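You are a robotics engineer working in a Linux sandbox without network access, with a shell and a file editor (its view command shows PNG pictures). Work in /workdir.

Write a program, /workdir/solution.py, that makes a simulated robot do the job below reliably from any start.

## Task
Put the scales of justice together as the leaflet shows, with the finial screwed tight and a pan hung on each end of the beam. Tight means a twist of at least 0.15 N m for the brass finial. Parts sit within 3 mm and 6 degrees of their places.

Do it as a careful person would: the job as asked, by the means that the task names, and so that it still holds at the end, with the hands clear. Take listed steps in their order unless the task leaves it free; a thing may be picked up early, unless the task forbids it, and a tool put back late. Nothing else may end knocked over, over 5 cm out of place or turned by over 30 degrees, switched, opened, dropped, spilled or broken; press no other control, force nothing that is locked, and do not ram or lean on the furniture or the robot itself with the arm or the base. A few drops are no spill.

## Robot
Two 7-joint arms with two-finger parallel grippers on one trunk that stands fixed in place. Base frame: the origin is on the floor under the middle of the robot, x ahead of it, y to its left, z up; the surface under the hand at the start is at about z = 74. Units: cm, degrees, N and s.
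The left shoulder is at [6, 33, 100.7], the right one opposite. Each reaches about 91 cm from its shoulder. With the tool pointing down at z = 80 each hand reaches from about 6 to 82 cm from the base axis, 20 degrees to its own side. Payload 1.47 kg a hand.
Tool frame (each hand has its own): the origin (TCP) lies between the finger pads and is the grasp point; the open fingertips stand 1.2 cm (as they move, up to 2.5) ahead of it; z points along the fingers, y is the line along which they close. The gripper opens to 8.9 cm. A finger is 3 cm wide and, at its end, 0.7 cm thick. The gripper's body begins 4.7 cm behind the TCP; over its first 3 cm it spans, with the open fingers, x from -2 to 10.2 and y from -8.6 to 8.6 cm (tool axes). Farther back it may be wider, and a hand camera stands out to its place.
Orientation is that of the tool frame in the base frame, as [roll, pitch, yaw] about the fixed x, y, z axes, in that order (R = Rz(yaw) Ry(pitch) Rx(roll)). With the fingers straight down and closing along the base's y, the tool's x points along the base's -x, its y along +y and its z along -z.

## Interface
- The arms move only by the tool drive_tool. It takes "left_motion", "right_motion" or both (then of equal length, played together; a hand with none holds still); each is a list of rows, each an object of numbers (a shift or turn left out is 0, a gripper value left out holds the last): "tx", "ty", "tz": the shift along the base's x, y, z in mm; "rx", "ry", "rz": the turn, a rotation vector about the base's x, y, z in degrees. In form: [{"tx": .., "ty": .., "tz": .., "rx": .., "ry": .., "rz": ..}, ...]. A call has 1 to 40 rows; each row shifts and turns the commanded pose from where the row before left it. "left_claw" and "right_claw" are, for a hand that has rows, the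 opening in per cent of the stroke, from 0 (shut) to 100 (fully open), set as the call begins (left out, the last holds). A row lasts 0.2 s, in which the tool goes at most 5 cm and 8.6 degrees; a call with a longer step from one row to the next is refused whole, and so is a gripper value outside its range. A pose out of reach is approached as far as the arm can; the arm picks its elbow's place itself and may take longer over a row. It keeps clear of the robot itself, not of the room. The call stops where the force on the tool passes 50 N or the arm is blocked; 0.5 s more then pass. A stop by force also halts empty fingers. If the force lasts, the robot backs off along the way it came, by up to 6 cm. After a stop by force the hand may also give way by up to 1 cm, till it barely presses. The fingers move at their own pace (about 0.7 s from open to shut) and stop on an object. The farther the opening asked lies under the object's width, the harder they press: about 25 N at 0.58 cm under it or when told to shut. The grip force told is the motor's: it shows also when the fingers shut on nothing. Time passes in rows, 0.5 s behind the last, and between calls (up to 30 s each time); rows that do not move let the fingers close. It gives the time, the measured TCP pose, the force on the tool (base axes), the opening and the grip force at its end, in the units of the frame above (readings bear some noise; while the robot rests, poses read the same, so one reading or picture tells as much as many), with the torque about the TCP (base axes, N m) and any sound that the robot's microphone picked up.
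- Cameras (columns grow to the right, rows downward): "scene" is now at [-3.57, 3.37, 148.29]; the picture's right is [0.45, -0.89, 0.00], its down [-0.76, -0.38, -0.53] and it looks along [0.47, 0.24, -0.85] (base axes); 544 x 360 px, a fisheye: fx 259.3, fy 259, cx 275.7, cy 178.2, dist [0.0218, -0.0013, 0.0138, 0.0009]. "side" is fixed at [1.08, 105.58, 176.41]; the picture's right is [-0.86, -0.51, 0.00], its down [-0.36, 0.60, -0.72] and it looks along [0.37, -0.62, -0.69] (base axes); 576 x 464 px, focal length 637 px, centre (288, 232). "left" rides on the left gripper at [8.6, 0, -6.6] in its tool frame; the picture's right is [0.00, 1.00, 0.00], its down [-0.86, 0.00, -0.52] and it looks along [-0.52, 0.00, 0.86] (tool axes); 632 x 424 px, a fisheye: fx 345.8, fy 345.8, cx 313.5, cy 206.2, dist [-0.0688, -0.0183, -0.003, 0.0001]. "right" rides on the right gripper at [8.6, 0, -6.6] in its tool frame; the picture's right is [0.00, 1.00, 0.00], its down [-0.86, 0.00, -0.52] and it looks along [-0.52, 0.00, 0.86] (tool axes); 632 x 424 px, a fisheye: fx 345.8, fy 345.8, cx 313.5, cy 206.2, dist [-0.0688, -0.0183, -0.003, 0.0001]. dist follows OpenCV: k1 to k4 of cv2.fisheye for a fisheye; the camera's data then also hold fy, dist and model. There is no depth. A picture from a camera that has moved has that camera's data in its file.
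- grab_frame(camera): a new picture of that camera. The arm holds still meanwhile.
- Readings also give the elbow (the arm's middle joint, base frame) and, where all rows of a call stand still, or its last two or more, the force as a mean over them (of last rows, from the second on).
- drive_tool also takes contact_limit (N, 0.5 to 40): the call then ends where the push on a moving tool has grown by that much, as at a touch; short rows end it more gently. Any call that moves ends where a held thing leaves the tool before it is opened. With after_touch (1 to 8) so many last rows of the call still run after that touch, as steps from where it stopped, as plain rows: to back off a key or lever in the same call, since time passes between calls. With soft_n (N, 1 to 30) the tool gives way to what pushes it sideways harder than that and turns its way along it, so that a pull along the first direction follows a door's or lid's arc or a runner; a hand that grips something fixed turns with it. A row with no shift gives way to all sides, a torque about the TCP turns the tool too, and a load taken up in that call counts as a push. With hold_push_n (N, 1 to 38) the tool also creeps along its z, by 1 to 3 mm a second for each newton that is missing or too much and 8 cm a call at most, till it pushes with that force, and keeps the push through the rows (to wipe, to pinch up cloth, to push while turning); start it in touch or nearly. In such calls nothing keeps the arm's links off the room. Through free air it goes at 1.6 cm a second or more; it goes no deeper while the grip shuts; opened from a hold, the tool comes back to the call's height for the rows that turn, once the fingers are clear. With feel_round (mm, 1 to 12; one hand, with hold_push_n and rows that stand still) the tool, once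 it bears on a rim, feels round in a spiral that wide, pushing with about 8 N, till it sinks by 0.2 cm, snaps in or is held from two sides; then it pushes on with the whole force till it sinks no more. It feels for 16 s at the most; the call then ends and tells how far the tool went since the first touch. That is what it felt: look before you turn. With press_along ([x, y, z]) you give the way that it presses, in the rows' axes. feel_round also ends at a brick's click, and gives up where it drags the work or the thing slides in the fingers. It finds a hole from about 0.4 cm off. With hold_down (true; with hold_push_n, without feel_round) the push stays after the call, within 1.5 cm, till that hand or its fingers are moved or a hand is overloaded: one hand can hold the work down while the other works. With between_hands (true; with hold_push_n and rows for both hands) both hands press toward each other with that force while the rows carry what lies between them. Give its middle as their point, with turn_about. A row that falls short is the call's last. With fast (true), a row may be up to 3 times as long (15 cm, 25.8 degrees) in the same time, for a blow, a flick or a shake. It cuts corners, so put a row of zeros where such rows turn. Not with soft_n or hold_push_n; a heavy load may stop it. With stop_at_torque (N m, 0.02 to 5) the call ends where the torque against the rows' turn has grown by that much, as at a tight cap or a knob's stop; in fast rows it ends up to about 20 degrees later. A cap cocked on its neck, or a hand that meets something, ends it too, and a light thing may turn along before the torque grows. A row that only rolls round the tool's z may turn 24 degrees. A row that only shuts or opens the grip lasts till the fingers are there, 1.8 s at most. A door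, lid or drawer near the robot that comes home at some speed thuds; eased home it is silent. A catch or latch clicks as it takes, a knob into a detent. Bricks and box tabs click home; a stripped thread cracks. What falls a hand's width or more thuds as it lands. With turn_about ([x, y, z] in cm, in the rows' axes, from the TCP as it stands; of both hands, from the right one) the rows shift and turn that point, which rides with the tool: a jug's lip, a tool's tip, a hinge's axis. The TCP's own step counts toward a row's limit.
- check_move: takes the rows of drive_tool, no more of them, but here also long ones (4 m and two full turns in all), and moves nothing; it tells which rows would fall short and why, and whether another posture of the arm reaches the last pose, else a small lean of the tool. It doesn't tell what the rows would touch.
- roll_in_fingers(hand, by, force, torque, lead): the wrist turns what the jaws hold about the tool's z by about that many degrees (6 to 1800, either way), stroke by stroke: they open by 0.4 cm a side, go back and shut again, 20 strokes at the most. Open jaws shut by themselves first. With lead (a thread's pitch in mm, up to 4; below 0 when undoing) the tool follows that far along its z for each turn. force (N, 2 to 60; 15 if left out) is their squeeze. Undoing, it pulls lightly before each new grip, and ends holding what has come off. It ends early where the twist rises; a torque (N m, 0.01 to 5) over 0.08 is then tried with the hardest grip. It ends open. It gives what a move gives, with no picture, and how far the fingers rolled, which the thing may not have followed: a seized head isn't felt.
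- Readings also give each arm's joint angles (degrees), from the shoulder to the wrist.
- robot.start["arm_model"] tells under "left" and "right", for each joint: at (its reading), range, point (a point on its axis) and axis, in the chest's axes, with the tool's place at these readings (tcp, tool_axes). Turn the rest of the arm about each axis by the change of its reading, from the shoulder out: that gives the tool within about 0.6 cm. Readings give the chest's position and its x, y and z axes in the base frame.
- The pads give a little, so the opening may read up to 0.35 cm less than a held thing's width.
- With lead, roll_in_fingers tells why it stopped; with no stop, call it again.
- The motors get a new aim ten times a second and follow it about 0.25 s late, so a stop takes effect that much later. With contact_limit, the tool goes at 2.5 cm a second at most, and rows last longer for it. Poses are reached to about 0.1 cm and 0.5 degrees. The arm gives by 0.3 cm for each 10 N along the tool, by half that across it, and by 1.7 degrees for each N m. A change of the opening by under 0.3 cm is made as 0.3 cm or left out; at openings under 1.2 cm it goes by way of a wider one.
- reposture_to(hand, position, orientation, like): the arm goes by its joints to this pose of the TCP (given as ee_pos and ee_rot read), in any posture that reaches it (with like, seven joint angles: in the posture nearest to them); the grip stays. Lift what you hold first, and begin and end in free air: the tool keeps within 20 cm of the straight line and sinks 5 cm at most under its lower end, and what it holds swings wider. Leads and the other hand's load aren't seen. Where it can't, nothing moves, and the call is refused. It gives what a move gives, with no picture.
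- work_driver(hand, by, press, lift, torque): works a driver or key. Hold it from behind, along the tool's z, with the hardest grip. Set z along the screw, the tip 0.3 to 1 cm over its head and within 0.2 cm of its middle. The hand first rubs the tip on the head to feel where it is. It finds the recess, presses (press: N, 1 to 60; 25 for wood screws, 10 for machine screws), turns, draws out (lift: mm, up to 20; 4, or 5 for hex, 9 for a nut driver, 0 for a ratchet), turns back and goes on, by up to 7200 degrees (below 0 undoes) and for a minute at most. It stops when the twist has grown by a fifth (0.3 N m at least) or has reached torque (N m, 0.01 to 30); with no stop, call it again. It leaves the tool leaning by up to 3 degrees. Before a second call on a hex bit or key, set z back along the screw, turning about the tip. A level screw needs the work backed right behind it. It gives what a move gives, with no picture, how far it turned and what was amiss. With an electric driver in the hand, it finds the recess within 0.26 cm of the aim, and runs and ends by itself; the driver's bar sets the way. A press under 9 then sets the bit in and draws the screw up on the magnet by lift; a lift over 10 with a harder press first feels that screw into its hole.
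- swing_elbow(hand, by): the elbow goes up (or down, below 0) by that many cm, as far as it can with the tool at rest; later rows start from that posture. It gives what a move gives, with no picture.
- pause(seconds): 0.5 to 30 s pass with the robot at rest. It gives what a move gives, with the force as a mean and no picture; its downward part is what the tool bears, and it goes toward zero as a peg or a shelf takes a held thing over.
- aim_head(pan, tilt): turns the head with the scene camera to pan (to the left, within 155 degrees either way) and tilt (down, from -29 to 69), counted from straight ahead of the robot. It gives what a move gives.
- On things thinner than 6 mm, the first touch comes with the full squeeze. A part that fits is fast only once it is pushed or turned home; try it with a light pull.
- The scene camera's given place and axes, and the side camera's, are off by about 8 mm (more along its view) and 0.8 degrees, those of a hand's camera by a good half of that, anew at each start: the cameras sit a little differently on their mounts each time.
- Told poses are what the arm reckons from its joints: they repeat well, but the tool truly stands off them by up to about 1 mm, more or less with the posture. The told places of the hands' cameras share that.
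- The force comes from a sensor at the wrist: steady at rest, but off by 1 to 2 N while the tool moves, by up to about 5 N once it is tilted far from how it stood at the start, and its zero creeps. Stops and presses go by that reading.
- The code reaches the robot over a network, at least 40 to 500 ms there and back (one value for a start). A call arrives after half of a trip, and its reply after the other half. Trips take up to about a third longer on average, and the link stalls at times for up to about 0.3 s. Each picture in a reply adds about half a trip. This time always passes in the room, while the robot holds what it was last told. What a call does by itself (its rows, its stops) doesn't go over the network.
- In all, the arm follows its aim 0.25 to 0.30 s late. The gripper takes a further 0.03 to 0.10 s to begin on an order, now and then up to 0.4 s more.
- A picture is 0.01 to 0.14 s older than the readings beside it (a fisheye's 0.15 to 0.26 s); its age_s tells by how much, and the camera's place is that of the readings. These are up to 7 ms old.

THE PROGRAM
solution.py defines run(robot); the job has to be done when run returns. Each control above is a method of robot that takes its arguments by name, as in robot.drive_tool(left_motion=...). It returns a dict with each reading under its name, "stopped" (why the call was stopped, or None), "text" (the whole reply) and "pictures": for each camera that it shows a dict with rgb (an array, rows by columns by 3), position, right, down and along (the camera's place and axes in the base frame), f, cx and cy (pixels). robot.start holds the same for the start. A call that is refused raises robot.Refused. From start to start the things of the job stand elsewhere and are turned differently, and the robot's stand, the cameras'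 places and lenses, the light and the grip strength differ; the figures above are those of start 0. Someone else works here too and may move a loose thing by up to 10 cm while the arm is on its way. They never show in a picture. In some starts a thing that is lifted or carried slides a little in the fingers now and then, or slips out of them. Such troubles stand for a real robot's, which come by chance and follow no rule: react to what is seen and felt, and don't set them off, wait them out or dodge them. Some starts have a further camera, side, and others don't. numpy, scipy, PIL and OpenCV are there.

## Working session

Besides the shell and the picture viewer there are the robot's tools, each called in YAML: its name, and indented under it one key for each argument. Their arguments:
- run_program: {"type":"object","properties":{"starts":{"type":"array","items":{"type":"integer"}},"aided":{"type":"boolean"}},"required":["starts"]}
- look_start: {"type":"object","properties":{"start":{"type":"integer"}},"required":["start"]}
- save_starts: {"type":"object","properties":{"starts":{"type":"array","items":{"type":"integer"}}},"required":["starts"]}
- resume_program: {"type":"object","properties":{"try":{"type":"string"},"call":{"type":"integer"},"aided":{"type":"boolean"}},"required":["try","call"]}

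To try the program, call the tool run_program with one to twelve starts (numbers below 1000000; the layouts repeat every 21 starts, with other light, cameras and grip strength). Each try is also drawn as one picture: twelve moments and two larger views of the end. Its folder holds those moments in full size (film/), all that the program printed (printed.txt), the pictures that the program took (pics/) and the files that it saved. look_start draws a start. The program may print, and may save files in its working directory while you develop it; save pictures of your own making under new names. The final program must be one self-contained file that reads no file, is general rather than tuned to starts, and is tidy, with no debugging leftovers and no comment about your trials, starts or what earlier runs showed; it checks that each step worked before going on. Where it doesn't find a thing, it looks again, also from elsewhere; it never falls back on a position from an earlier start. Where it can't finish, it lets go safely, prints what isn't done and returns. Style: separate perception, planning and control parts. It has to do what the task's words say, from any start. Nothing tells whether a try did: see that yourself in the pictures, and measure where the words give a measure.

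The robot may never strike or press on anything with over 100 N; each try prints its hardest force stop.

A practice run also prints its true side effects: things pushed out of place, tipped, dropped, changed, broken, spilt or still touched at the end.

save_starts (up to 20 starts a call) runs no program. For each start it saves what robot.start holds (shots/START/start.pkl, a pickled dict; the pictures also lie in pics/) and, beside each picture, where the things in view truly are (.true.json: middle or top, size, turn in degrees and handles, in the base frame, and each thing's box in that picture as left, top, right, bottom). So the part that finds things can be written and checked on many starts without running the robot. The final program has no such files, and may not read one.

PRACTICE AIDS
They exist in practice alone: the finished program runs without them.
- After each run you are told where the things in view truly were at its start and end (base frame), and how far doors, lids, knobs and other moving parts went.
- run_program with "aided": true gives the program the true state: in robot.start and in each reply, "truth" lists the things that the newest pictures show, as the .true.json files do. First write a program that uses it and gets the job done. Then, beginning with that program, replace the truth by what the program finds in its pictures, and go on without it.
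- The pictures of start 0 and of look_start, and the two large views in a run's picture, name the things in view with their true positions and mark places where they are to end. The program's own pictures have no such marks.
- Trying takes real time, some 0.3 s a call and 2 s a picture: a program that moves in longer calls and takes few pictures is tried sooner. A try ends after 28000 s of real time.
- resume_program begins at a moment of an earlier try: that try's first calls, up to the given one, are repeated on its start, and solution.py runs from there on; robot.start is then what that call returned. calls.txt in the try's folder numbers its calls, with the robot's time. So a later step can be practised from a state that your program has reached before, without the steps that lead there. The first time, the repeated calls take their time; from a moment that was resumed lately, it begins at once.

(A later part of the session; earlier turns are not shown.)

```bash
cd /workdir && cat src/a_geometry.py src/b_shapes.py
```

```text
"""Put the scales of justice together: column, beam, finial and two pans.

Perception fits known shapes to the hand cameras' pictures, planning chooses
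grasps and clear paths for both arms, and control carries them out and checks
each step by touch and by sight.  Lengths are in cm; poses are 4 x 4 matrices.
"""

from collections import namedtuple

import cv2
import numpy as np
from scipy.sparse.csgraph import dijkstra
from scipy.spatial import cKDTree
from scipy.spatial.transform import Rotation

HANDS = ("left", "right")


class Trouble(Exception):
    """A step did not go as planned."""


# ---------------------------------------------------------------------------
# Geometry
# ---------------------------------------------------------------------------

X, Y, Z = np.eye(3)


def unit(v):
    v = np.asarray(v, float)
    return v / (np.linalg.norm(v, axis=-1, keepdims=True) + 1e-12)


def pose(R=np.eye(3), p=(0, 0, 0)):
    T = np.zeros(np.broadcast_shapes(np.shape(R)[:-2], np.shape(p)[:-1]) + (4, 4))
    T[..., :3, :3], T[..., :3, 3], T[..., 3, 3] = R, p, 1
    return T


def shift(x=0.0, y=0.0, z=0.0):
    return pose(p=(x, y, z))


def turn(axis, degrees):
    return pose(Rotation.from_rotvec(np.multiply.outer(np.radians(degrees), unit(axis))).as_matrix())


def inv(T):
    return np.linalg.inv(T)


def apply(T, points):
    """Points under one pose, or a list of points under each of many poses."""
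    moved = np.asarray(points, float) @ np.swapaxes(T[..., :3, :3], -1, -2)
    return moved + (T[:3, 3] if T.ndim == 2 else T[..., None, :3, 3])


def twist(v):
    """The pose for a shift (cm) and a rotation vector (rad)."""
    return pose(Rotation.from_rotvec(v[3:]).as_matrix(), v[:3])


def rotation_vector(start, end):
    """The turn from one pose to another about the base's axes, in degrees."""
    return Rotation.from_matrix(end[:3, :3] @ start[:3, :3].T).as_rotvec(degrees=True)


def apart(a, b):
    """The distance (cm) and the angle (degrees) between two poses."""
    return np.linalg.norm(a[:3, 3] - b[:3, 3]), np.linalg.norm(rotation_vector(a, b))


def between(a, b, shares):
    """Poses on the straight way from a to b."""
    turns = Rotation.from_rotvec(np.multiply.outer(shares, rotation_vector(a, b)), degrees=True).as_matrix()
    return pose(turns @ a[:3, :3], a[:3, 3] + np.multiply.outer(shares, b[:3, 3] - a[:3, 3]))


def line(a, b, step=1.5):
    """Closely spaced poses from a to b, without a itself."""
    distance, angle = apart(a, b)
    return between(a, b, np.linspace(0, 1, 2 + int(max(distance / step, angle / 6)))[1:])


def lean(T):
    """The angle between a pose's z axis and the vertical, in degrees."""
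    return np.degrees(np.arccos(np.clip(T[..., 2, 2], -1, 1)))


def heading(T):
    return np.degrees(np.arctan2(T[1, 0], T[0, 0]))


def hand_down(position, azimuth=0.0, tilt=0.0):
    """A tool pointing down, its camera towards the azimuth, its fingers tilted that way."""
    return shift(*position) @ turn(Z, azimuth) @ turn(Y, -tilt) @ turn(X, 180)


# ---------------------------------------------------------------------------
# Shapes of the parts (each has its origin in the middle of its underside)
# ---------------------------------------------------------------------------

STEP_TOP = 3.0           # upper step of the plinth
ROD_TOP = 14.85          # shoulder between the flat rod and its threaded stud
THREAD_TOP = 15.5        # where the finial comes to rest before it is screwed
STUD_TOP = 16.4
COLUMN_HEIGHT = 11.0
BEAM_HEIGHT = 0.95
PIN_SPAN = 8.5           # from the middle of the beam to a pin
PIN_TOP = 2.5
BOSS_BOTTOM, BOSS_TOP = 7.5, 8.6
FINIAL_DRUM = 1.7
FINIAL_RADIUS = 1.225


def circle(count):
    angle = np.arange(count) * 2 * np.pi / max(count, 1)
    return np.c_[np.cos(angle), np.sin(angle), np.zeros(count)]


def segment(a, b, count):
    """Sample points on a straight edge and its direction at each."""
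    a, b = np.array(a, float), np.array(b, float)
    steps = (np.arange(count)[:, None] + 1) / (count + 1)
    return a + steps * (b - a), np.tile(unit(b - a), (count, 1))


def joined(edges):
    return np.vstack([points for points, _ in edges]), np.vstack([directions for _, directions in edges])


def rectangle(length, width):
    return np.array([(-1, -1), (1, -1), (1, 1), (-1, 1)]) * (length / 2, width / 2)


class Prism:
    """A convex prism along a frame's z; samples are per long, short and upright edge."""

    def __init__(self, outline, low, high, samples=(0, 0, 0), frame=np.eye(4)):
        outline = np.array(outline, float)
        following = np.roll(outline, -1, axis=0)
        side = unit(following - outline)
        normals = np.c_[side[:, 1], -side[:, 0], np.zeros(len(side))]
        self.normals = np.vstack([normals, Z, -Z]) @ frame[:3, :3].T
        self.offsets = np.r_[(normals[:, :2] * outline).sum(1), high, -low] + self.normals @ frame[:3, 3]
        self.corners = apply(frame, [(*p, z) for z in (low, high) for p in outline])
        edges = []
        for i, (a, b) in enumerate(zip(outline, following)):
            edges += [segment((*a, z), (*b, z), samples[i % 2]) for z in (low, high)]
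            edges.append(segment((*a, low), (*a, high), samples[2]))
        points, directions = joined(edges)
        self.edges = apply(frame, points), directions @ frame[:3, :3].T

    def contour(self, eye):
        return self.edges


class Cone:
    """A cone frustum; samples are per side line, rims per end circle."""

    def __init__(self, a, b, radius_a, radius_b, samples=0, rims=(0, 0)):
        self.a, self.b = np.array(a, float), np.array(b, float)
        self.radii, self.samples = (radius_a, radius_b), samples
        w = unit(self.b - self.a)
        u = unit(np.cross(w, X if abs(w[0]) < 0.9 else Y))
        self.axes = np.array([u, np.cross(w, u), w])
        self.slope = (radius_b - radius_a) / np.linalg.norm(self.b - self.a)
        spokes = circle(16) @ self.axes
        normals = unit(spokes - self.slope * w)
        self.normals = np.vstack([normals, w, -w])
        self.offsets = np.r_[(normals * (self.a + 0.98 * radius_a * spokes)).sum(1), w @ self.b, -w @ self.a]
        self.corners = np.vstack([self.a + radius_a * spokes, self.b + radius_b * spokes])
        rings = [circle(count) @ self.axes for count in rims]
        self.rims = (np.vstack([self.a + radius_a * rings[0], self.b + radius_b * rings[1]]),
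                     np.cross(w, np.vstack(rings)))

    def contour(self, eye):
        x, y, h = self.axes @ (eye - self.a)
        cosine = (self.radii[0] + self.slope * h) / (np.hypot(x, y) + 1e-9)
        edges = [self.rims]
        if abs(cosine) < 0.95:
            for angle in np.arctan2(y, x) + np.array([1, -1]) * np.arccos(cosine):
                spoke = np.cos(angle) * self.axes[0] + np.sin(angle) * self.axes[1]
                edges.append(segment(self.a + self.radii[0] * spoke, self.b + self.radii[1] * spoke, self.samples))
        return joined(edges)


def drum(low, high, radius_low, radius_high, samples=0, rims=(0, 0), x=0.0):
    return Cone((x, 0, low), (x, 0, high), radius_low, radius_high, samples, rims)


def round_hole(radius, z, count):
    return radius * circle(count) + z * Z, np.cross(Z, circle(count))


def slot_hole(length, width, z):
    corners = rectangle(length, width)
    return joined([segment((*corners[i], z), (*corners[(i + 1) % 4], z), (8, 4)[i % 2]) for i in range(4)])


def surface(solid, spacing):
    """Points spread over the sides and both ends of a solid."""
    def spread(a, b):
        return np.linspace(a, b, 2 + int(np.linalg.norm(b - a, axis=-1).max() / spacing))

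    rings = [spread(ring, np.roll(ring, -1, axis=0)) for ring in solid.corners.reshape(2, -1, 3)]
    count = min(len(ring) for ring in rings)
    low, high = (np.linspace(ring[0], ring[-1], count).reshape(-1, 3) for ring in rings)
    sheets = [spread(low, high)] + [spread(ring, ring * 0 + ring.mean(0)) for ring in (low, high)]
    return np.vstack([sheet.reshape(-1, 3) for sheet in sheets])


class Shape:
    """A union of convex solids, with the outlines of the holes in them."""

    def __init__(self, solids, holes=(), spacing=None):
        self.solids, self.holes = solids, list(holes)
        self.corners = np.vstack([solid.corners for solid in solids])
        self.middle = (self.corners.min(0) + self.corners.max(0)) / 2
        if spacing:
            points = np.vstack([self.corners] + [surface(solid, spacing) for solid in solids])
            self.cloud = points[np.unique(np.round(points / spacing), axis=0, return_index=True)[1]]

    def contour(self, eye):
        return joined([solid.contour(eye) for solid in self.solids] + self.holes)

    def hides(self, eye, points):
        """Which points the shape covers, seen from the eye."""
        hidden = np.zeros(len(points), bool)
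        for solid in self.solids:
            rate = (points - eye) @ solid.normals.T
            rate[np.abs(rate) < 1e-9] = 1e-9
            crossing = (solid.offsets - 0.01 - solid.normals @ eye) / rate
            enter = np.where(rate < 0, crossing, 0).max(1)
            leave = np.where(rate > 0, crossing, 1).min(1)
            hidden |= enter < np.minimum(leave, 1)
        return hidden


def beam_half(side):
    x = side * PIN_SPAN
    arm = side * np.array([(1.45, -0.65), (8.3, -0.38), (8.3, 0.38), (1.45, 0.65)])
    return [Prism(arm, 0.04, BEAM_HEIGHT - 0.04, (20, 0, 0)),
            drum(0.04, BEAM_HEIGHT - 0.04, 0.61, 0.61, 2, (20, 20), x),
            drum(BEAM_HEIGHT - 0.04, 2.1, 0.2, 0.2, 5, x=x),
            drum(2.1, PIN_TOP, 0.2, 0.08, 1, (0, 4), x)]


LEAFLET_WIDTH, LEAFLET_DEPTH, LEAFLET_HEIGHT = 42.2, 15.0, 26.5

SHAPES = {
    "plinth": Shape([Prism(rectangle(13.57, 8.93), 0, 1.95, (36, 24, 4)),
                     Prism(rectangle(8.94, 5.94), 1.95, STEP_TOP - 0.03, (24, 16, 1)),
                     Prism(rectangle(1.0, 0.49), STEP_TOP - 0.03, ROD_TOP, (4, 2, 36)),
                     drum(ROD_TOP, STUD_TOP, 0.225, 0.225, 6, (0, 10))], spacing=0.7),
    "column": Shape([drum(0, 0.53, 1.97, 1.97, 1, (48, 48)),
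                     drum(0.53, 1.2, 1.97, 1.27, 2),
                     drum(1.2, 8.9, 1.275, 1.275, 24),
                     drum(8.9, 9.5, 1.15, 1.15, 1),
                     drum(9.5, 10.43, 1.15, 1.645, 2),
                     drum(10.43, COLUMN_HEIGHT, 1.645, 1.645, 2, (48, 48))],
                    [round_hole(0.57, COLUMN_HEIGHT, 20), round_hole(0.57, 0, 20)], spacing=0.6),
    "beam": Shape([Prism(rectangle(2.92, 1.95), 0.02, BEAM_HEIGHT - 0.02, (10, 7, 2))] + beam_half(1) + beam_half(-1),
                  [slot_hole(1.02, 0.52, BEAM_HEIGHT - 0.02), slot_hole(1.02, 0.52, 0.02)], spacing=0.45),
    "finial": Shape([drum(0, FINIAL_DRUM, FINIAL_RADIUS, FINIAL_RADIUS, 10, (40, 40)),
                     drum(FINIAL_DRUM, 2.05, FINIAL_RADIUS, 0.55, 2),
                     drum(2.05, 2.74, 0.55, 0.9, 3),
                     drum(2.74, 3.4, 0.9, 0.51, 3),
                     drum(3.4, 3.84, 0.51, 0.05, 2)],
                    [round_hole(0.26, 0, 10)], spacing=0.5),
    "pan": Shape([drum(0, 0.84, 2.4, 3.4, 0, (0, 80)),
                  drum(BOSS_BOTTOM, BOSS_TOP, 1.09, 1.09, 4, (36, 36))]
                 + [Cone((0, side * 3.23, 0.84), (0, side * 1.09, 7.9), 0.118, 0.118, 20) for side in (1, -1)],
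                 [round_hole(0.29, BOSS_TOP, 14)], spacing=0.5),
    # The leaflet leans on a stand behind its lower edge, which lies along y.
    "leaflet": Shape([Prism([(0, 0), (LEAFLET_DEPTH + 4, 0), (LEAFLET_DEPTH + 0.5, LEAFLET_HEIGHT),
                             (LEAFLET_DEPTH, LEAFLET_HEIGHT)], -LEAFLET_WIDTH / 2, LEAFLET_WIDTH / 2,
                            frame=turn(X, 90))], spacing=2.5),
}
ROUND = ("column", "finial")


def resting(kind, attitude):
    """The pose of a part that lies in this attitude on the plane z = 0, its middle over the origin."""
    shape = SHAPES[kind]
    return shift(*-apply(attitude, shape.middle)[:2], -apply(attitude, shape.corners)[:, 2].min()) @ attitude


# How each part can rest on the table, with the headings that look different.
RESTS = {
    "plinth": [(np.eye(4), range(0, 180, 10))],
    "column": [(np.eye(4), [0]), (turn(Y, 91.8), range(0, 360, 12)), (turn(Y, 180), [0])],
    "beam": [(np.eye(4), range(0, 180, 5)), (turn(X, 90), range(0, 360, 6)), (turn(X, 121), range(0, 360, 6))],
    "finial": [(turn(Y, 90), range(0, 360, 15)), (np.eye(4), [0])],
    "pan": [(np.eye(4), range(0, 180, 10))]
    + [(turn(Y, 106.6) @ turn(Z, roll), range(0, 360, 15)) for roll in (0, 45, 90, 135)],
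}

FINGER_HALF_WIDTH = 1.55
FULL_OPENING = 8.9
CAMERA_BOX = ((3.0, 10.5), (-2.3, 2.3), (-11.5, -5.2))


def fingertip(opening):
    """How far the fingertips stand ahead of the TCP; they swing on links."""
    return -2.97 + np.sqrt(5.47 ** 2 - (opening - 1.9) ** 2 / 4)


def hand_boxes(opening):
    """The hand in its tool frame as x, y and z spans; the first four boxes are the fingers' ends."""
    tip, gap = fingertip(opening), opening / 2
    wide = (-FINGER_HALF_WIDTH, FINGER_HALF_WIDTH)
    fingers = [(wide, (gap, gap + 0.65), (tip - 3.9, tip)),
               ((-0.85, 0.85), (gap + 0.6, gap + 1.35), (tip - 3.9, tip - 0.6)),
               (wide, (gap, gap + 2.2), (-4.7, tip - 3.8)),
               ((-0.8, 0.8), (gap + 2, 5.6 + 0.36 * opening), (-8.0, tip - 4.8))]
    body = [((-3.0, 3.3), (-5.3, 5.3), (-8.0, -4.7)),
            ((-3.8, 3.8), (-5.3, 5.3), (-16.0, -8.0)),
            ((-5.9, -3.0), (-1.9, 1.9), (-12.2, -7.7)),
            ((-4.5, 4.5), (-4.5, 4.5), (-26.0, -16.0))]
    return np.sort([(x, side * np.array(y), z) for x, y, z in fingers for side in (1, -1)] + body)


def hand_shape(opening, margin):
    return Shape([Prism([(x0, y0), (x1, y0), (x1, y1), (x0, y1)], z0, z1)
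                  for (x0, x1), (y0, y1), (z0, z1) in hand_boxes(opening) + (-margin, margin)])
```

```bash
cd /workdir && cat src/c_vision.py src/e_kinematics.py
```

```text
# ---------------------------------------------------------------------------
# Perception: pictures and their cameras
# ---------------------------------------------------------------------------

NOMINAL_TABLE = 74.0
COLOUR = {"plinth": "marble", "leaflet": "paper"}


class Calibration:
    """What is known of both hand cameras' mounts and of the table's height."""

    def __init__(self):
        self.mean = np.r_[np.zeros(12), NOMINAL_TABLE]
        self.information = np.diag(np.r_[[0.6] * 3, [0.008] * 3, [0.6] * 3, [0.008] * 3, 0.3] ** -2.0)

    @staticmethod
    def slot(hand):
        return slice(6 * HANDS.index(hand), 6 * HANDS.index(hand) + 6)

    @property
    def table(self):
        return self.mean[12]


class View:
    """A picture with its lens, its camera's place and maps of its colours."""

    def __init__(self, name, picture, calibration, hands):
        self.name, self.calibration, self.hands = name, calibration, hands
        self.rgb = np.asarray(picture["rgb"])[..., :3]
        self.size = np.array(self.rgb.shape[1::-1])
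        self.focal = np.array([picture["f"], picture.get("fy", picture["f"])])
        self.centre = np.array([picture["cx"], picture["cy"]])
        self.bend = np.asarray(picture["dist"])
        u, _, vt = np.linalg.svd(np.column_stack([picture[k] for k in ("right", "down", "along")]))
        self.told = pose(u @ vt, picture["position"])
        self.smooth = cv2.GaussianBlur(self.rgb.astype(np.float32), (0, 0), 0.6)
        self.maps = self._colour_maps()

    @property
    def pose(self):
        if self.name not in HANDS:
            return self.told
        return self.told @ twist(self.calibration.mean[Calibration.slot(self.name)])

    def _bent(self, angle):
        return angle * np.polyval(np.r_[self.bend[::-1], 1], angle * angle)

    def image(self, points):
        """Pixels of points given in the camera's frame."""
        radius = np.hypot(points[..., 0], points[..., 1]) + 1e-12
        angle = np.arctan2(radius, points[..., 2])
        bent = self._bent(np.minimum(angle, 1.35)) + np.maximum(angle - 1.35, 0)
        return self.centre + self.focal * points[..., :2] * (bent / radius)[..., None]

    def project(self, points):
        return self.image(apply(inv(self.pose), points))

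    def cast(self, pixels, height):
        """Where the rays through these pixels meet a level plane."""
        flat = (np.asarray(pixels, float) - self.centre) / self.focal
        bent = np.linalg.norm(flat, axis=-1, keepdims=True) + 1e-12
        angles = np.linspace(0, 1.35, 200)
        angle = np.interp(bent, self._bent(angles), angles)
        camera = self.pose
        ray = np.concatenate([flat / bent * np.sin(angle), np.cos(angle)], -1) @ camera[:3, :3].T
        return camera[:3, 3] + ray * ((height - camera[2, 3]) / np.minimum(ray[..., 2], -1e-3))[..., None]

    def shows(self, pixels, margin=0):
        inside = ((pixels >= margin) & (pixels <= self.size - 1 - margin)).all(-1)
        return inside & (np.linalg.norm((pixels - self.centre) / self.focal, axis=-1) < 0.93)

    def sample(self, layer, pixels):
        grid = pixels.astype(np.float32).reshape(len(pixels), -1, 2)
        values = cv2.remap(layer, grid[..., 0], grid[..., 1], cv2.INTER_LINEAR, borderMode=cv2.BORDER_REPLICATE)
        return values.reshape(pixels.shape[:-1] + layer.shape[2:])

    def silhouette(self, shape, T):
        """The pixel outlines of a shape's solids."""
        to_camera = inv(self.pose) @ T
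        outlines = []
        for solid in shape.solids:
            corners = solid.corners
            if shape.radius > 12:
                corners = np.vstack([(1 - t) * corners[:, None] + t * corners for t in (0.25, 0.5)]).reshape(-1, 3)
            pixels = self.image(apply(to_camera, corners))
            outlines.append(cv2.convexHull(pixels.astype(np.float32))[:, 0])
        return outlines

    def mask(self, shape, T, grow=0):
        return paint(self.silhouette(shape, T), np.zeros(2), self.size, grow)

    def _colour_maps(self):
        """Maps from 0 to 1 for each material, judged against the table's own tint."""
        soft = cv2.GaussianBlur(self.rgb.astype(np.float32), (0, 0), 0.9)
        red, green, blue = np.moveaxis(np.log(soft + 8), -1, 0)
        yellowness, redness, light = green - blue, red - green, soft.mean(-1)
        spots = np.stack(np.meshgrid(np.arange(30, 85, 1.5), np.arange(-35, 68, 1.5), NOMINAL_TABLE), -1).reshape(-1, 3)
        pixels = self.project(spots)
        pixels = pixels[self.shows(pixels)].astype(int)
        if len(pixels) < 50:
            pixels = np.argwhere(light[::8, ::8] > 50)[:, ::-1] * 8
        tints = np.array([layer[pixels[:, 1], pixels[:, 0]] for layer in (yellowness, redness, light)]).T
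        tints = tints[tints[:, 2] > 0.5 * np.median(tints[:, 2])]
        warmth = tints[:, 0] + tints[:, 1]
        tint = np.median(tints[warmth < np.percentile(warmth, 15) + 0.07], axis=0)
        yellowness, redness, light = yellowness - tint[0], redness - tint[1], light / tint[2]
        warmth = yellowness + redness

        def above(layer, level, width):
            return np.clip((layer - level) / width + 0.5, 0, 1).astype(np.float32)

        lit = above(light, 0.15, 0.1)
        brass = above(warmth, 0.45, 0.3) * above(yellowness, 0.05, 0.1) * above(redness, 0.08, 0.1) * lit
        marble = above(yellowness - redness, 0.085, 0.05) * above(yellowness, 0.06, 0.05) * (1 - brass) * lit
        table = above(-warmth, -0.085, 0.05) * above(-yellowness, -0.06, 0.05) * above(yellowness, -0.15, 0.05) * above(light, 0.35, 0.1)
        paper = above(warmth, 0.1, 0.06) * above(light, 1.05, 0.2)
        return {"brass": brass, "marble": marble, "table": table, "paper": paper, "dark": above(-light, -0.6, 0.4)}


def paint(outlines, origin, size, grow=0):
    canvas = np.zeros(tuple(size[::-1]), np.uint8)
    for outline in outlines:
        cv2.fillConvexPoly(canvas, np.round((outline - origin) * 16).astype(np.int32), 1, shift=4)
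    if grow:
        canvas = cv2.dilate(canvas, cv2.getStructuringElement(cv2.MORPH_ELLIPSE, (2 * grow + 1,) * 2))
    return canvas


# ---------------------------------------------------------------------------
# Perception: fitting shapes to the edges in pictures
# ---------------------------------------------------------------------------

ARM_SLACK = np.r_[[0.04] * 3, [0.001] * 3]       # how far a told hand pose may be off
NO_SLACK = np.full(6, 1e-6)
EDGE_NOISE = 1.0                                 # px, allowing for neighbours that err alike


class Body:
    """Pieces that move as one, with the doubt about their pose.

    The doubt is a shift (cm) and a turn (rad) in the axes of a frame."""

    def __init__(self, pieces, frame, doubt, grounded=False):
        self.start, self.frame, self.doubt, self.grounded = list(pieces), frame, np.asarray(doubt, float), grounded
        self.motion = np.eye(4)
        self.support = self.edges = 0
        self.spread = None

    @property
    def pieces(self):
        return [(shape, colour, self.motion @ T) for shape, colour, T in self.start]


class Trace:
    """A piece's visible outline in a view, with the picture sampled across it."""

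    def __init__(self, view, camera, piece, screens, reach):
        shape, self.colour, T = piece
        eye = apply(inv(T), camera[:3, 3])
        points, tangents = shape.contour(eye)
        to_camera = inv(camera) @ T
        keep = view.shows(view.image(apply(to_camera, points)), 4) & ~shape.hides(eye, points)
        for other, place in screens:
            keep[keep] = ~other.hides(apply(inv(place), camera[:3, 3]), apply(inv(place) @ T, points[keep]))
        points, tangents = points[keep], tangents[keep]
        across = unit(np.cross(tangents, points - eye))
        behind = [shape.hides(eye, eye + 4 * (points + side * 0.07 * across - eye)) for side in (1, -1)]
        self.inward = behind[0].astype(int) - behind[1]
        self.world, self.local = apply(T, points), apply(to_camera, points)
        self.pixels = view.image(self.local)
        rates = np.stack([view.image(self.local + 0.01 * axis) - self.pixels for axis in np.eye(3)], -1) / 0.01
        along = unit(np.einsum("nij,nj->ni", rates, tangents @ to_camera[:3, :3].T))
        self.normals = along[:, ::-1] * (1, -1)
        self.gradient = np.einsum("ni,nij->nj", self.normals, rates)
        self.inward = self.inward * np.sign((self.gradient * (across @ to_camera[:3, :3].T)).sum(1))
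        self.steps = np.arange(-reach - 1, reach + 1.1, 0.5)
        self.strength = self._strength(view, along) if len(points) else np.zeros((0, len(self.steps)))

    def _strength(self, view, along):
        steps = np.r_[self.steps[0] - 0.5, self.steps, self.steps[-1] + 0.5]
        grid = (self.pixels[:, None, None] + steps[:, None, None] * self.normals[:, None, None]
                + np.array([-1, 0, 1])[:, None] * along[:, None, None])
        colours = view.sample(view.smooth, grid).mean(2)
        change = colours[:, 2:] - colours[:, :-2]
        light = change.mean(2, keepdims=True)
        strength = np.sqrt(light[..., 0] ** 2 + 3 * ((change - light) ** 2).sum(2))
        material = np.pad(view.sample(view.maps[self.colour], grid[:, :, 1]), ((0, 0), (3, 3)), mode="edge")
        entering = (material[:, 8:] - material[:, :-8]) * self.inward[:, None]
        self.belief = np.where(self.inward[:, None] != 0, np.clip(0.4 + entering, 0.15, 1.0), 0.6)
        if self.colour == "dark":
            self.belief *= (self.inward != 0)[:, None] * (entering > 0.3)
        return strength

    def best_shift(self, reach):
        """The shift in the picture that lays most of the outline on edges."""
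        span = np.arange(-reach, reach + 0.1, 0.5 if reach < 10 else 1.0)
        shifts = np.stack(np.meshgrid(span, span), -1).reshape(-1, 2)
        shifts = shifts[np.linalg.norm(shifts, axis=1) <= reach]
        index = np.round((self.normals @ shifts.T - self.steps[0]) * 2).astype(int)
        return shifts, np.take_along_axis(np.sqrt(self.strength) * self.belief, index, 1).sum(0)

    def offsets(self, shift_px, width):
        """Each sample's distance to its edge in px, and a weight for it."""
        s = self.strength
        peak = (s[:, 1:-1] >= s[:, 2:]) & (s[:, 1:-1] > s[:, :-2]) & (s[:, 1:-1] > 4)
        near = np.exp(-0.5 * ((self.steps[1:-1] - (self.normals @ shift_px)[:, None]) / width) ** 2)
        merit = peak * np.sqrt(s[:, 1:-1]) * self.belief[:, 1:-1] * near
        rows, best = np.arange(len(s)), merit.argmax(1) + 1
        before, top, after = s[rows, best - 1], s[rows, best], s[rows, best + 1]
        offset = self.steps[best] + 0.25 * (before - after) / np.minimum(before - 2 * top + after, -1e-6)
        return offset, (merit.max(1) > 0.05) * np.minimum(1, top / 20)


def adjust(bodies, views, screens=(), slack=None, reaches=(8, 5, 3, 2, 2, 2), learn=False):
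    """Move the bodies so that their outlines lie on the edges in the views.

    Screens are other (shape, pose) pairs that may hide them. Each view's camera
    may give by its slack; with learn the mounts and the table's height are
    improved as well."""
    calibration = views[0].calibration
    slack = slack or [ARM_SLACK] * len(views)
    first_body = 13 + 6 * len(views)
    prior = np.diag(np.r_[np.zeros(13), np.concatenate(list(slack) + [b.doubt for b in bodies]) ** -2.0])
    prior[:13, :13] = calibration.information if learn else np.eye(13) * 1e12
    state = np.zeros(len(prior))
    for reach in reaches:
        normal, pull = prior.copy(), -prior @ state
        for body in bodies:
            body.support = body.edges = 0
        for v, view in enumerate(views):
            mount, own = Calibration.slot(view.name), slice(13 + 6 * v, 19 + 6 * v)
            camera = view.pose @ twist(state[mount] + state[own])
            hands = [(hand_shape(opening, 0.1), tool) for tool, opening in view.hands.values()]
            for b, body in enumerate(bodies):
                traces = []
                for i, piece in enumerate(body.pieces):
                    others = [(s, T) for o in bodies for j, (s, _, T) in enumerate(o.pieces) if (o, j) != (body, i)]
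                    hiding = others + list(screens) + (hands if piece[1] != "dark" else [])
                    traces.append(Trace(view, camera, piece, hiding, reach))
                traces = [t for t in traces if len(t.pixels) > 5]
                jump = np.zeros(2)
                if reach > 2 and traces:
                    votes = [t.best_shift(reach) for t in traces]
                    jump = votes[0][0][np.argmax(sum(merit for _, merit in votes))]
                for trace in traces:
                    offset, weight = trace.offsets(jump, 1.5 + 0.1 * reach)
                    body.edges += len(offset)
                    body.support += np.sum((weight > 0) & (np.abs(offset) < 1.0))
                    weight = weight / (1 + ((offset - trace.normals @ jump) / (0.25 * reach)) ** 2) / EDGE_NOISE ** 2
                    rates = np.zeros((len(offset), len(state)))
                    rates[:, mount] = rates[:, own] = -np.c_[trace.gradient, np.cross(trace.local, trace.gradient)]
                    gradient = trace.gradient @ camera[:3, :3].T
                    frame = body.frame @ shift(*state[first_body + 6 * b:][:3])
                    framed = gradient @ frame[:3, :3]
                    rates[:, first_body + 6 * b:][:, :6] = np.c_[framed, np.cross(apply(inv(frame), trace.world), framed)]
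                    rates[:, 12] = gradient[:, 2] * body.grounded
                    normal += rates.T @ (rates * weight[:, None])
                    pull += rates.T @ (weight * offset)
        state += np.linalg.solve(normal, pull)
        for b, body in enumerate(bodies):
            moved = body.frame @ twist(state[first_body + 6 * b:][:6]) @ inv(body.frame)
            body.motion = shift(z=state[12] * body.grounded) @ moved
    covariance = np.linalg.inv(normal)
    for b, body in enumerate(bodies):
        body.spread = np.sqrt(np.diag(covariance)[first_body + 6 * b:][:6])
    if learn and all(body.support > 0.4 * body.edges > 0 for body in bodies):
        calibration.mean += state[:13]
        calibration.information = np.linalg.inv(covariance[:13, :13])
    return state
# ---------------------------------------------------------------------------
# Planning: the arms' kinematics
# ---------------------------------------------------------------------------

WRIST_LENGTH = 24.7      # from the TCP back to the wrist
LONGEST_STRETCH = 64.2   # from the shoulder to the wrist, a little short of straight
TURN_WEIGHT = 20.0       # cm that count as much as one radian


class Arm:
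    """Forward and inverse kinematics of one arm, for many postures at once."""

    def __init__(self, start, hand):
        model = start["arm_model"][hand]
        chest = pose(np.transpose(start["chest axes"]), start["chest position"])
        self.at = np.array(model["at"])
        self.low, self.high = np.transpose(model["range"])
        self.points = apply(chest, model["point"])
        self.axes = unit(np.array(model["axis"]) @ chest[:3, :3].T)
        self.crosses = np.cross(np.eye(3), self.axes[:, None])
        tool = chest @ pose(np.transpose(model["tool_axes"]), model["tcp"])
        self.tool = pose(Rotation.from_matrix(tool[:3, :3]).as_matrix(), tool[:3, 3])
        self.shoulder = self.points[0]

    def forward(self, joints):
        """The tool's poses, and a point and the direction of each joint's axis."""
        angles = np.radians(joints - self.at)[..., None, None]
        R, t = np.tile(np.eye(3), (len(joints), 1, 1)), 0
        points, axes = [], []
        for i, cross in enumerate(self.crosses):
            points.append(R @ self.points[i] + t)
            axes.append(R @ self.axes[i])
            R = R @ (np.eye(3) + np.sin(angles[:, i]) * cross + (1 - np.cos(angles[:, i])) * (cross @ cross))
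            t = points[-1] - R @ self.points[i]
        return pose(R, t) @ self.tool, np.stack(points, 1), np.stack(axes, 1)

    def solve(self, tools, joints, rounds, mobility=np.ones(7)):
        """Postures near the given ones for these poses, and whether they get there."""
        for _ in range(rounds):
            reached, points, axes = self.forward(joints)
            turns = np.cross(reached[:, :3, :3], tools[:, :3, :3], axis=1).sum(2) / 2
            error = np.hstack([tools[:, :3, 3] - reached[:, :3, 3], TURN_WEIGHT * turns])
            rates = np.concatenate([np.cross(axes, reached[:, None, :3, 3] - points), TURN_WEIGHT * axes], 2)
            eased = rates * mobility[:, None]
            steps = np.degrees(eased @ np.linalg.solve(rates.transpose(0, 2, 1) @ eased + np.eye(6), error[..., None]))
            joints = joints + steps[..., 0] / np.maximum(1, np.abs(steps).max(1) / 20)
        return joints, np.linalg.norm(error, axis=1) < 0.1

    def postures(self, tools):
        """An elbow-up posture for each pose, and how awkward it is (infinite if out of reach)."""
        wrist = tools[:, :3, 3] - WRIST_LENGTH * tools[:, :3, 2] - self.shoulder
        joints = np.tile([0.0, 15, 0, 95, 0, 70, 0], (len(tools), 1))
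        joints[:, 0] = -np.degrees(np.arctan2(wrist[:, 1], wrist[:, 0]))
        own = inv(self.forward(joints)[0]) @ tools
        joints[:, 6] = np.degrees(np.arctan2(own[:, 1, 0] - own[:, 0, 1], own[:, 0, 0] + own[:, 1, 1]))
        joints[:, 6] *= np.sign(self.axes[6] @ self.tool[:3, 2])
        joints, reached = self.solve(tools, joints, 25, np.array([1, 1, 0.02, 1, 1, 1, 1]))
        joints[:, 6] = (joints[:, 6] + 180) % 360 - 180
        stretch = np.linalg.norm(self.forward(joints)[1][:, 4] - self.shoulder, axis=1)
        elbow, roll, bend, spin = joints[:, 3:].T
        usable = (reached & (stretch < LONGEST_STRETCH) & (elbow > 20) & (bend > -70) & (bend < 135)
                  & (joints > self.low + 15).all(1) & (joints < self.high - 15).all(1))
        cost = (np.maximum(stretch - 60, 0) ** 2 / 20 + (roll / 120) ** 2
                + np.maximum(1 - np.abs(bend) / 25, 0) + (np.maximum(np.abs(spin) - 100, 0) / 55) ** 2)
        return joints, np.where(usable, cost, np.inf)

    def follow(self, tools, joints):
        """The postures that the arm passes through along these poses, or None."""
        passed = []
        for tool in tools:
            (joints,), (reached,) = self.solve(tool[None], joints[None], 5)
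            if not reached or (joints < self.low + 3).any() or (joints > self.high - 3).any():
                return None
            passed.append(joints)
        return np.array(passed)
```

```bash
cd /workdir && cat src/f_grasps.py src/g_planner.py src/h_control.py
```

```text
# ---------------------------------------------------------------------------
# Planning: the ways to hold each part
# ---------------------------------------------------------------------------

Grasp = namedtuple("Grasp", "tool width cost carries")   # tool: its pose in the part's frame


def pinch(width, tip, tilt, cost, frame=np.eye(4), carries=True):
    """A grasp along the frame's y, either way round.

    The hand leans from the frame's z towards its x, with the middle of the
    fingertips at tip (x, z). A grasp that does not carry only serves to drag."""
    tool = frame @ shift(tip[0], 0, tip[1]) @ turn(Y, tilt) @ turn(X, 180) @ shift(z=-fingertip(width))
    return [Grasp(tool @ turn(Z, spin), width, cost, carries) for spin in (0, 180)]


def sine_cosine(degrees):
    return np.array([np.sin(np.radians(degrees)), np.cos(np.radians(degrees))])


def plinth_grasps():
    for azimuth, width in ((0, 0.5), (90, 1.0)):
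        for tilt in (0, 20, 40, 55):
            yield from pinch(width, (0, 12.5) - sine_cosine(tilt), tilt, tilt / 60 + 1 - width, turn(Z, azimuth), False)


def column_grasps():
    for tilt in (0, 12, 25, 40):
        yield from pinch(3.2, (0, 10.7) - 1.7 * sine_cosine(tilt), tilt, tilt / 60)
    for tilt in (45, 60, 75, 90, 110, 130):
        for bite in (1.2, 0.6):
            yield from pinch(2.55, (0, 6.0) - bite * sine_cosine(tilt), tilt, 2.2 - bite)


def beam_grasps():
    for tilt in (0, 15, 30, 45):
        tip = (-min(1.1, tilt / 23), 0.2 + FINGER_HALF_WIDTH * sine_cosine(tilt)[0])
        yield from pinch(1.95, tip, tilt, (tilt / 25) ** 2)
    for side in (90, -90):
        for bite in (0.55, 0.1):
            yield from pinch(BEAM_HEIGHT, (3.6, -bite), 0, 2 - bite, shift(z=BEAM_HEIGHT / 2) @ turn(X, side))
    for azimuth in (45, 65, 90, 115, 135, 225, 245, 270, 295, 315):
        for tilt in (20, 30, 40):
            yield from pinch(0.4, (0, 1.15 + tilt / 110), tilt, tilt / 20, shift(PIN_SPAN) @ turn(Z, azimuth), False)


def finial_grasps():
    width = 2 * FINIAL_RADIUS
    for tilt in (0, 15):
        yield from pinch(width, (0, 0.4 + tilt / 50), tilt, tilt / 30)
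    for tilt, floors in ((30, [-0.3, 0.15]), (45, [-0.3, 0.15]), (60, [-0.3, 0.15]), (75, [0.15]), (90, [-0.6]),
                         (110, [-0.3]), (130, [0.4])):
        for floor in floors:
            sine, cosine = FINGER_HALF_WIDTH * np.abs(sine_cosine(tilt))
            overlap = FINIAL_DRUM - floor - min(sine, 0.9) * (tilt < 70)
            yield from pinch(width, (0.2 - FINIAL_RADIUS + cosine, floor + sine), tilt, max(0.0, 1.5 - overlap))


def pan_grasps():
    for azimuth in range(0, 180, 15):
        for tilt in (0, 12, 25, 40, 60, 75, 90):
            for low in (BOSS_BOTTOM + 0.2, BOSS_BOTTOM + 0.45):
                sine, cosine = sine_cosine(tilt)
                aside = (tilt > 45) * np.array([-sine - FINGER_HALF_WIDTH * cosine, FINGER_HALF_WIDTH * sine - cosine])
                cost = tilt / 50 + abs(azimuth - 90) / 45 + 3 * (low - BOSS_BOTTOM - 0.2)
                yield from pinch(2.2, (0, low) + aside, tilt, cost, turn(Z, azimuth))


def box_distance(points, boxes):
    """How far each point lies outside the nearest box, along the axis where that is most."""
    middles, halves = boxes.mean(-1), np.diff(boxes)[..., 0] / 2
    return np.min([(np.abs(points - middle) - half).max(-1) for middle, half in zip(middles, halves)], axis=0)


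def fitting(kind, grasps):
    """The grasps in which the part touches nothing of the hand but the pads."""
    cloud = SHAPES[kind].cloud
    return [g for g in grasps if box_distance(apply(inv(g.tool), cloud), hand_boxes(g.width + 0.3)).min() > 0.02]


GRASPS = {kind: fitting(kind, grasps) for kind, grasps in (
    ("plinth", plinth_grasps()), ("column", column_grasps()), ("beam", beam_grasps()),
    ("finial", finial_grasps()), ("pan", pan_grasps()))}


def symmetries(kind):
    """The turns about its own axis that leave a part as it is."""
    return turn(Z, np.arange(0, 360, 15 if kind in ROUND else 180))


# ---------------------------------------------------------------------------
# Planning: clearances, routes and the choice of grasps
# ---------------------------------------------------------------------------

HOVER = 8.0              # how far the open hand stands back for a look before it takes a part
PLAY = 1.4               # how much wider than a part the fingers open
HANDLING = 4.0           # the cost of one more pick and place, against the costs of awkward grasps
LINK_RADIUS = 5.5

Site = namedtuple("Site", "pose way mounts")             # way: the offsets through which a part comes in
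Move = namedtuple("Move", "cost hand grasp tool site")   # tool: where the hand takes the part


def table_site(T):
    return Site(T, [2.5 * Z], False)


def hand_points(opening):
    """The hand's boxes, with room to spare round all but the fingers' ends, and their corners."""
    boxes = np.vstack([hand_boxes(opening), [CAMERA_BOX]])
    boxes[4:] += (-0.5, 0.5)
    return boxes, np.array([(x, y, z) for xs, ys, zs in boxes for x in xs for y in ys for z in zs])


class Space:
    """The room that the table and some things leave free."""

    def __init__(self, things, table):
        self.things, self.table = things, table
        self.cloud = np.vstack([thing.cloud for thing in things] + [[(0, 0, -1e3)]])
        self.tree = cKDTree(self.cloud)

    def top(self, kinds):
        return max([thing.cloud[:, 2].max() for thing in self.things if thing.kind in kinds] + [self.table])

    def distance(self, points):
        return np.minimum(self.tree.query(points, distance_upper_bound=10)[0], 10)

    def hand_gap(self, tools, opening):
        """How far the hand stays from the things (3 cm at most); negative where it meets the table."""
        boxes, corners = hand_points(opening)
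        gaps = np.where(apply(tools, corners)[..., 2].min(1) > self.table + 0.07, 3.0, -1.0)
        bounds = np.stack([corners.min(0), corners.max(0)], -1)[None]
        for chunk in np.array_split(np.flatnonzero(gaps > 0), 1 + len(tools) // 100):
            if len(chunk):
                near = self.cloud[cKDTree(tools[chunk, :3, 3]).query(self.cloud)[0] < 30]
                local = apply(inv(tools[chunk]), near)
                index = np.nonzero(box_distance(local, bounds) < 3)
                np.minimum.at(gaps, chunk[index[0]], box_distance(local[index], boxes))
        return gaps

    def link_gap(self, arm, joints):
        """How far the forearm and the wrist stay from the things and the table."""
        points = arm.forward(joints)[1]
        spine = np.concatenate([np.linspace(points[:, 3], points[:, 4], 8), points[None, :, 6]])
        return np.minimum(self.distance(spine), spine[..., 2] - self.table).min(0) - LINK_RADIUS

    def load_gap(self, tools, load):
        return self.distance(apply(tools, load)).min(1) if len(load) else np.full(len(tools), 10.0)


class Planner:
    def __init__(self, start):
        self.arms = {hand: Arm(start, hand) for hand in HANDS}

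    def burden(self, hand, tools, openings, space):
        """How awkward each tool pose is; infinite if it is out of reach or not clear."""
        gaps, cost = np.zeros(len(tools)), np.full(len(tools), np.inf)
        for opening in np.unique(openings):
            gaps[openings == opening] = space.hand_gap(tools[openings == opening], opening)
        clear = gaps > 0.07
        if clear.any():
            joints, awkward = self.arms[hand].postures(tools[clear])
            awkward[space.link_gap(self.arms[hand], joints) < 1] = np.inf
            cost[clear] = awkward + np.maximum(1 - gaps[clear], 0)
        return cost

    def rate(self, hand, kind, grasps, site, space):
        """The cost of each grasp at a site, and the tool pose of its best look-alike."""
        alike = site.pose @ symmetries(kind)[:, None] @ np.array([grasp.tool for grasp in grasps])
        tools, widths = alike.reshape(-1, 4, 4), np.tile([grasp.width for grasp in grasps], len(alike))
        tilt = 180 - lean(tools)
        cost = site.mounts * ((tilt / 25) ** 2 + 8 * np.maximum(-tools[:, 2, 0], 0))
        stations = [(tools, widths)] + [(tools @ shift(z=-back), widths + PLAY) for back in (0, HOVER / 2, HOVER)]
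        stations += [(shift(*offset) @ tools, widths) for offset in site.way]
        worst = np.zeros(len(tools))
        for poses, openings in stations:
            alive = np.isfinite(worst)
            if alive.any():
                worst[alive] = np.maximum(worst[alive], self.burden(hand, poses[alive], openings[alive], space))
        cost = (cost + worst + 0.2 * (1 - tools[:, 0, 0])).reshape(alike.shape[:2])
        return cost.min(0), alike[cost.argmin(0), np.arange(len(grasps))]

    def spare_sites(self, kind, space):
        """Places on the table, within both hands' reach, where a part can be set down and taken anew."""
        spots = np.array([(x, y, space.table) for x in range(42, 63, 4) for y in range(-16, 17, 4)], float)
        room = cKDTree(space.cloud[:, :2]).query(spots[:, :2])[0]
        merit = np.minimum(room, 18) - 0.1 * np.linalg.norm(spots[:, :2] - (52, 0), axis=1)
        rests = RESTS[kind][:2 if kind in ROUND else 1]
        sites = []
        for _ in range(2):
            spot = spots[merit.argmax()]
            merit[np.linalg.norm(spots - spot, axis=1) < 12] -= 100
            sites += [table_site(shift(*spot) @ turn(Z, yaw) @ resting(kind, attitude))
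                      for attitude, yaws in rests for yaw in range(0, yaws[-1] + 1, 30)]
        return [site for site in sites if space.distance(apply(site.pose, SHAPES[kind].cloud)).min() > 2.5]

    def choose(self, thing, seats, space):
        """The first move of the easiest way to bring a part to one of its seats, or None."""
        grasps = [grasp for grasp in GRASPS[thing.kind] if grasp.carries]
        own = np.array([grasp.cost for grasp in grasps])

        def rated(site):
            return [self.rate(hand, thing.kind, grasps, site, space) for hand in HANDS]

        sites = [table_site(thing.pose)] + seats
        ratings = [rated(site) for site in sites]
        for spare in (False, True):
            if spare:
                sites += self.spare_sites(thing.kind, space)
                ratings += [rated(site) for site in sites[len(ratings):]]
            costs = np.array([[cost for cost, _ in rating] for rating in ratings])
            pairs = costs[:, None] + costs + own + HANDLING
            graph = pairs.min((2, 3))
            graph[1:1 + len(seats)] = np.inf
            totals, before = dijkstra(np.where(np.isfinite(graph), graph, 0), indices=0, return_predecessors=True)
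            step = 1 + totals[1:1 + len(seats)].argmin()
            total = totals[step]
            if total < 2 * HANDLING or not np.isfinite(costs[0]).any():
                break
        if not np.isfinite(total):
            return None
        while before[step] != 0:
            step = before[step]
        h, g = np.unravel_index(pairs[0, step].argmin(), pairs.shape[2:])
        return Move(total, HANDS[h], grasps[g], ratings[0][h][1][g], sites[step])

    def ease(self, kind, sites, space):
        """The least cost of holding a part at one of these sites."""
        grasps = sorted((grasp for grasp in GRASPS[kind] if grasp.carries), key=lambda grasp: grasp.cost)[:30]
        own = np.array([grasp.cost for grasp in grasps])
        return min([(self.rate(hand, kind, grasps, site, space)[0] + own).min() for hand in HANDS for site in sites])

    def upright_hand(self, point, opening, space):
        """The hand and tool pose that can best roll about the vertical through a point, or None."""
        tools = np.array([hand_down(point, azimuth) for azimuth in range(-180, 180, 15)])
        if space.hand_gap(tools, opening).min() < 0.07:
            return None
        costs = []
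        for hand in HANDS:
            joints, cost = self.arms[hand].postures(np.vstack([tools, shift(z=3) @ tools]))
            costs.append(cost.reshape(2, -1).max(0) + np.abs(joints[:len(tools), 6]) / 180)
        h, t = np.unravel_index(np.argmin(costs), np.shape(costs))
        return (HANDS[h], tools[t]) if np.isfinite(costs[h][t]) else None

    def drag(self, handle, load, space, suits):
        """The shortest slide of a thing over the table that makes it suit, as a Move, or None.

        The handle is the part of it that the hand takes; load is all its points."""
        grasps = GRASPS[handle.kind]
        centre = shift(*handle.pose[:2, 3])
        slides = [(np.hypot(x, y) + abs(yaw) / 6, shift(x, y) @ centre @ turn(Z, yaw) @ inv(centre))
                  for x in range(-18, 7, 3) for y in range(-12, 13, 3) for yaw in (0, 25, -25, 50, -50)]
        starts = {hand: self.rate(hand, handle.kind, grasps, table_site(handle.pose), space) for hand in HANDS}
        for _, slide in sorted(slides, key=lambda pair: pair[0])[1:]:
            goal = slide @ handle.pose
            motions = line(handle.pose, goal) @ inv(handle.pose)
            gaps = space.load_gap(motions, load)
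            if gaps.min() < min(1.5, gaps[0] - 0.05) or gaps[-1] < 1.5 or not suits(slide):
                continue
            options = [(costs[g] + grasps[g].cost, hand, g) for hand, (costs, _) in starts.items()
                       for g in np.flatnonzero(np.isfinite(costs))]
            for cost, hand, g in sorted(options)[:8]:
                tool = starts[hand][1][g]
                passing = np.vstack([motions @ tool, [slide @ tool @ shift(z=-HOVER)]])
                if np.isfinite(self.burden(hand, passing, np.full(len(passing), grasps[g].width + PLAY), space)).all():
                    return Move(cost, hand, grasps[g], tool, table_site(goal))
        return None

    def climb(self, hand, tool, height):
        """A path up by this height that draws in where the arm's reach ends, or None."""
        arm = self.arms[hand]
        inward = unit((arm.shoulder - tool[:3, 3]) * (1, 1, 0))
        rises, pulls = np.linspace(0, height, 2 + int(height / 2))[1:], np.arange(0, 18, 1.5)
        tools = pose(p=rises[:, None, None] * Z + pulls[:, None] * inward) @ tool
        wrists = tools[..., :3, 3] - WRIST_LENGTH * tools[..., :3, 2]
        within = np.linalg.norm(wrists - arm.shoulder, axis=-1) < LONGEST_STRETCH - 0.7 * (rises[:, None] > 2)
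        if not within.any(1).all():
            return None
        return np.vstack([[tool], tools[np.arange(len(rises)), within.argmax(1)]])

    def route(self, hand, joints, start, goal, opening, load, space):
        """A clear path for the tool: up, across and down. Load: the held part's points in the tool frame."""
        arm = self.arms[hand]
        outline = np.vstack([hand_points(opening)[1], load])

        def lowest(tools):
            return apply(tools, outline)[..., 2].min(-1)

        def gaps(tools):
            return np.minimum(space.hand_gap(tools, opening), space.load_gap(tools, load))

        def passable(path):
            reach = np.min([np.linalg.norm(path[:, :3, 3] - end[:3, 3], axis=1) / 4 + 0.8 * gap - 0.1
                            for end, gap in zip((start, goal), at_ends)], axis=0)
            if (gaps(path) < np.minimum(reach, 2.0)).any():
                return False
            passed = arm.follow(path, joints)
            return passed is not None and space.link_gap(arm, passed).min() > 0.5

        at_ends = gaps(np.array([start, goal]))
        distance, angle = apart(start, goal)
        if distance < 6 and angle < 30 and passable(line(start, goal)):
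            return line(start, goal)
        tall = ("column", "pan") if len(load) else ("column", "pan", "plinth", "finial")
        safe = max(space.top(tall) + 2.5, space.table + 6, min(lowest(goal), space.table + 18))
        for level in safe + np.array([0, 5, 10, -4, -8]):
            up, down = (self.climb(hand, end, max(level - lowest(end), 0.01)) for end in (start, goal))
            risen = arm.follow(up, joints) if up is not None and down is not None else None
            if risen is None:
                continue
            arrived = arm.postures(down[-1:])[0][0]
            count = int(max(apart(up[-1], down[-1])[0] / 1.2, np.abs(arrived - risen[-1]).max() / 4)) + 3
            shares = np.linspace(0, 1, count)
            swing = arm.forward(risen[-1] + shares[:, None] * (arrived - risen[-1]))[0]
            for bulge in ((0, 0), (-7, 0), (-15, 0), (0, 10), (0, -10), (-10, 15), (-10, -15), (8, 0), (-24, 0)):
                across = pose(p=np.sin(np.pi * shares)[:, None] * (*bulge, 0)) @ swing
                across[:, 2, 3] += np.maximum(level - lowest(across), 0)
                path = np.vstack([up[1:], across[1:-1], down[::-1]])
                if passable(path):
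                    return path
        return None


# ---------------------------------------------------------------------------
# Control: moving the hands and reading them
# ---------------------------------------------------------------------------

ROW_TURN = 7.5           # degrees
MOST_ROWS = 40


def rows_along(path, step):
    """Rows that follow a path with a gentle start and end, none longer than step."""
    effort = [max(distance / step, angle / ROW_TURN, 1e-6) for distance, angle in map(apart, path, path[1:])]
    marks = np.r_[0, np.cumsum(effort)]
    if marks[-1] < 1:
        pace = np.ones(1)
    else:
        count = int(marks[-1]) + 3
        pace = np.minimum(np.minimum(np.arange(count), np.arange(count)[::-1]) + 1, 3)
    places = np.interp(np.cumsum(pace) / pace.sum() * marks[-1], marks, np.arange(len(path)))
    index = np.minimum(places.astype(int), len(path) - 2)
    stops = [path[0]] + [between(path[i], path[i + 1], share) for i, share in zip(index, places - index)]
    return [dict(zip(("tx", "ty", "tz", "rx", "ry", "rz"), np.r_[10 * (b - a)[:3, 3], rotation_vector(a, b)].tolist()))
            for a, b in zip(stops, stops[1:])]


class Hands:
    """The robot's two hands, with their latest readings."""

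    def __init__(self, robot):
        self.robot, self.readings = robot, robot.start

    def call(self, control, **arguments):
        try:
            reply = getattr(self.robot, control)(**arguments)
        except self.robot.Refused as refusal:
            raise Trouble(f"{control} was refused: {refusal}") from refusal
        if "left_ee_pos" in reply:
            self.readings = reply
        return reply

    def tool(self, hand):
        R = Rotation.from_euler("xyz", self.readings[hand + "_ee_rot"], degrees=True).as_matrix()
        return pose(R, self.readings[hand + "_ee_pos"])

    def joints(self, hand):
        return np.array(self.readings[hand + "_joint angles"])

    def opening(self, hand):
        return float(np.clip(self.readings[hand + "_grip_width"], 0, FULL_OPENING))

    def twist_felt(self, hand):
        return abs(self.readings[hand + "_wrist_torque"][2])

    def drive(self, hand, rows, **options):
        """Play rows; gives the reason if they were stopped."""
        for first in range(0, len(rows), MOST_ROWS):
            stopped = self.call("drive_tool", **{hand + "_motion": rows[first:first + MOST_ROWS]}, **options)["stopped"]
            if stopped:
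                return stopped
        return None

    def follow(self, hand, path, step=3.5, **options):
        return self.drive(hand, rows_along(np.vstack([[self.tool(hand)], path]), step), **options)

    def straight(self, hand, goal, step=2.0, **options):
        return self.follow(hand, goal[None], step, **options)

    def settle(self, hand, goal, tolerance=0.05):
        """Go to a nearby pose and take out what error is left."""
        for _ in range(3):
            distance, angle = apart(self.tool(hand), goal)
            if distance < tolerance and angle < 0.5 or self.straight(hand, goal, 1.0):
                break

    def reposture(self, hand, goal, joints):
        self.call("reposture_to", hand=hand, position=goal[:3, 3].tolist(), like=joints.tolist(),
                  orientation=Rotation.from_matrix(goal[:3, :3]).as_euler("xyz", degrees=True).tolist())

    def open(self, hand, opening):
        self.drive(hand, [{}], **{hand + "_claw": float(min(100, 100 * opening / FULL_OPENING))})

    def pause(self, seconds):
        self.call("pause", seconds=seconds)

    def picture(self, hand):
        self.pause(0.5)
        return self.call("grab_frame", camera=hand)["pictures"][hand]
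```

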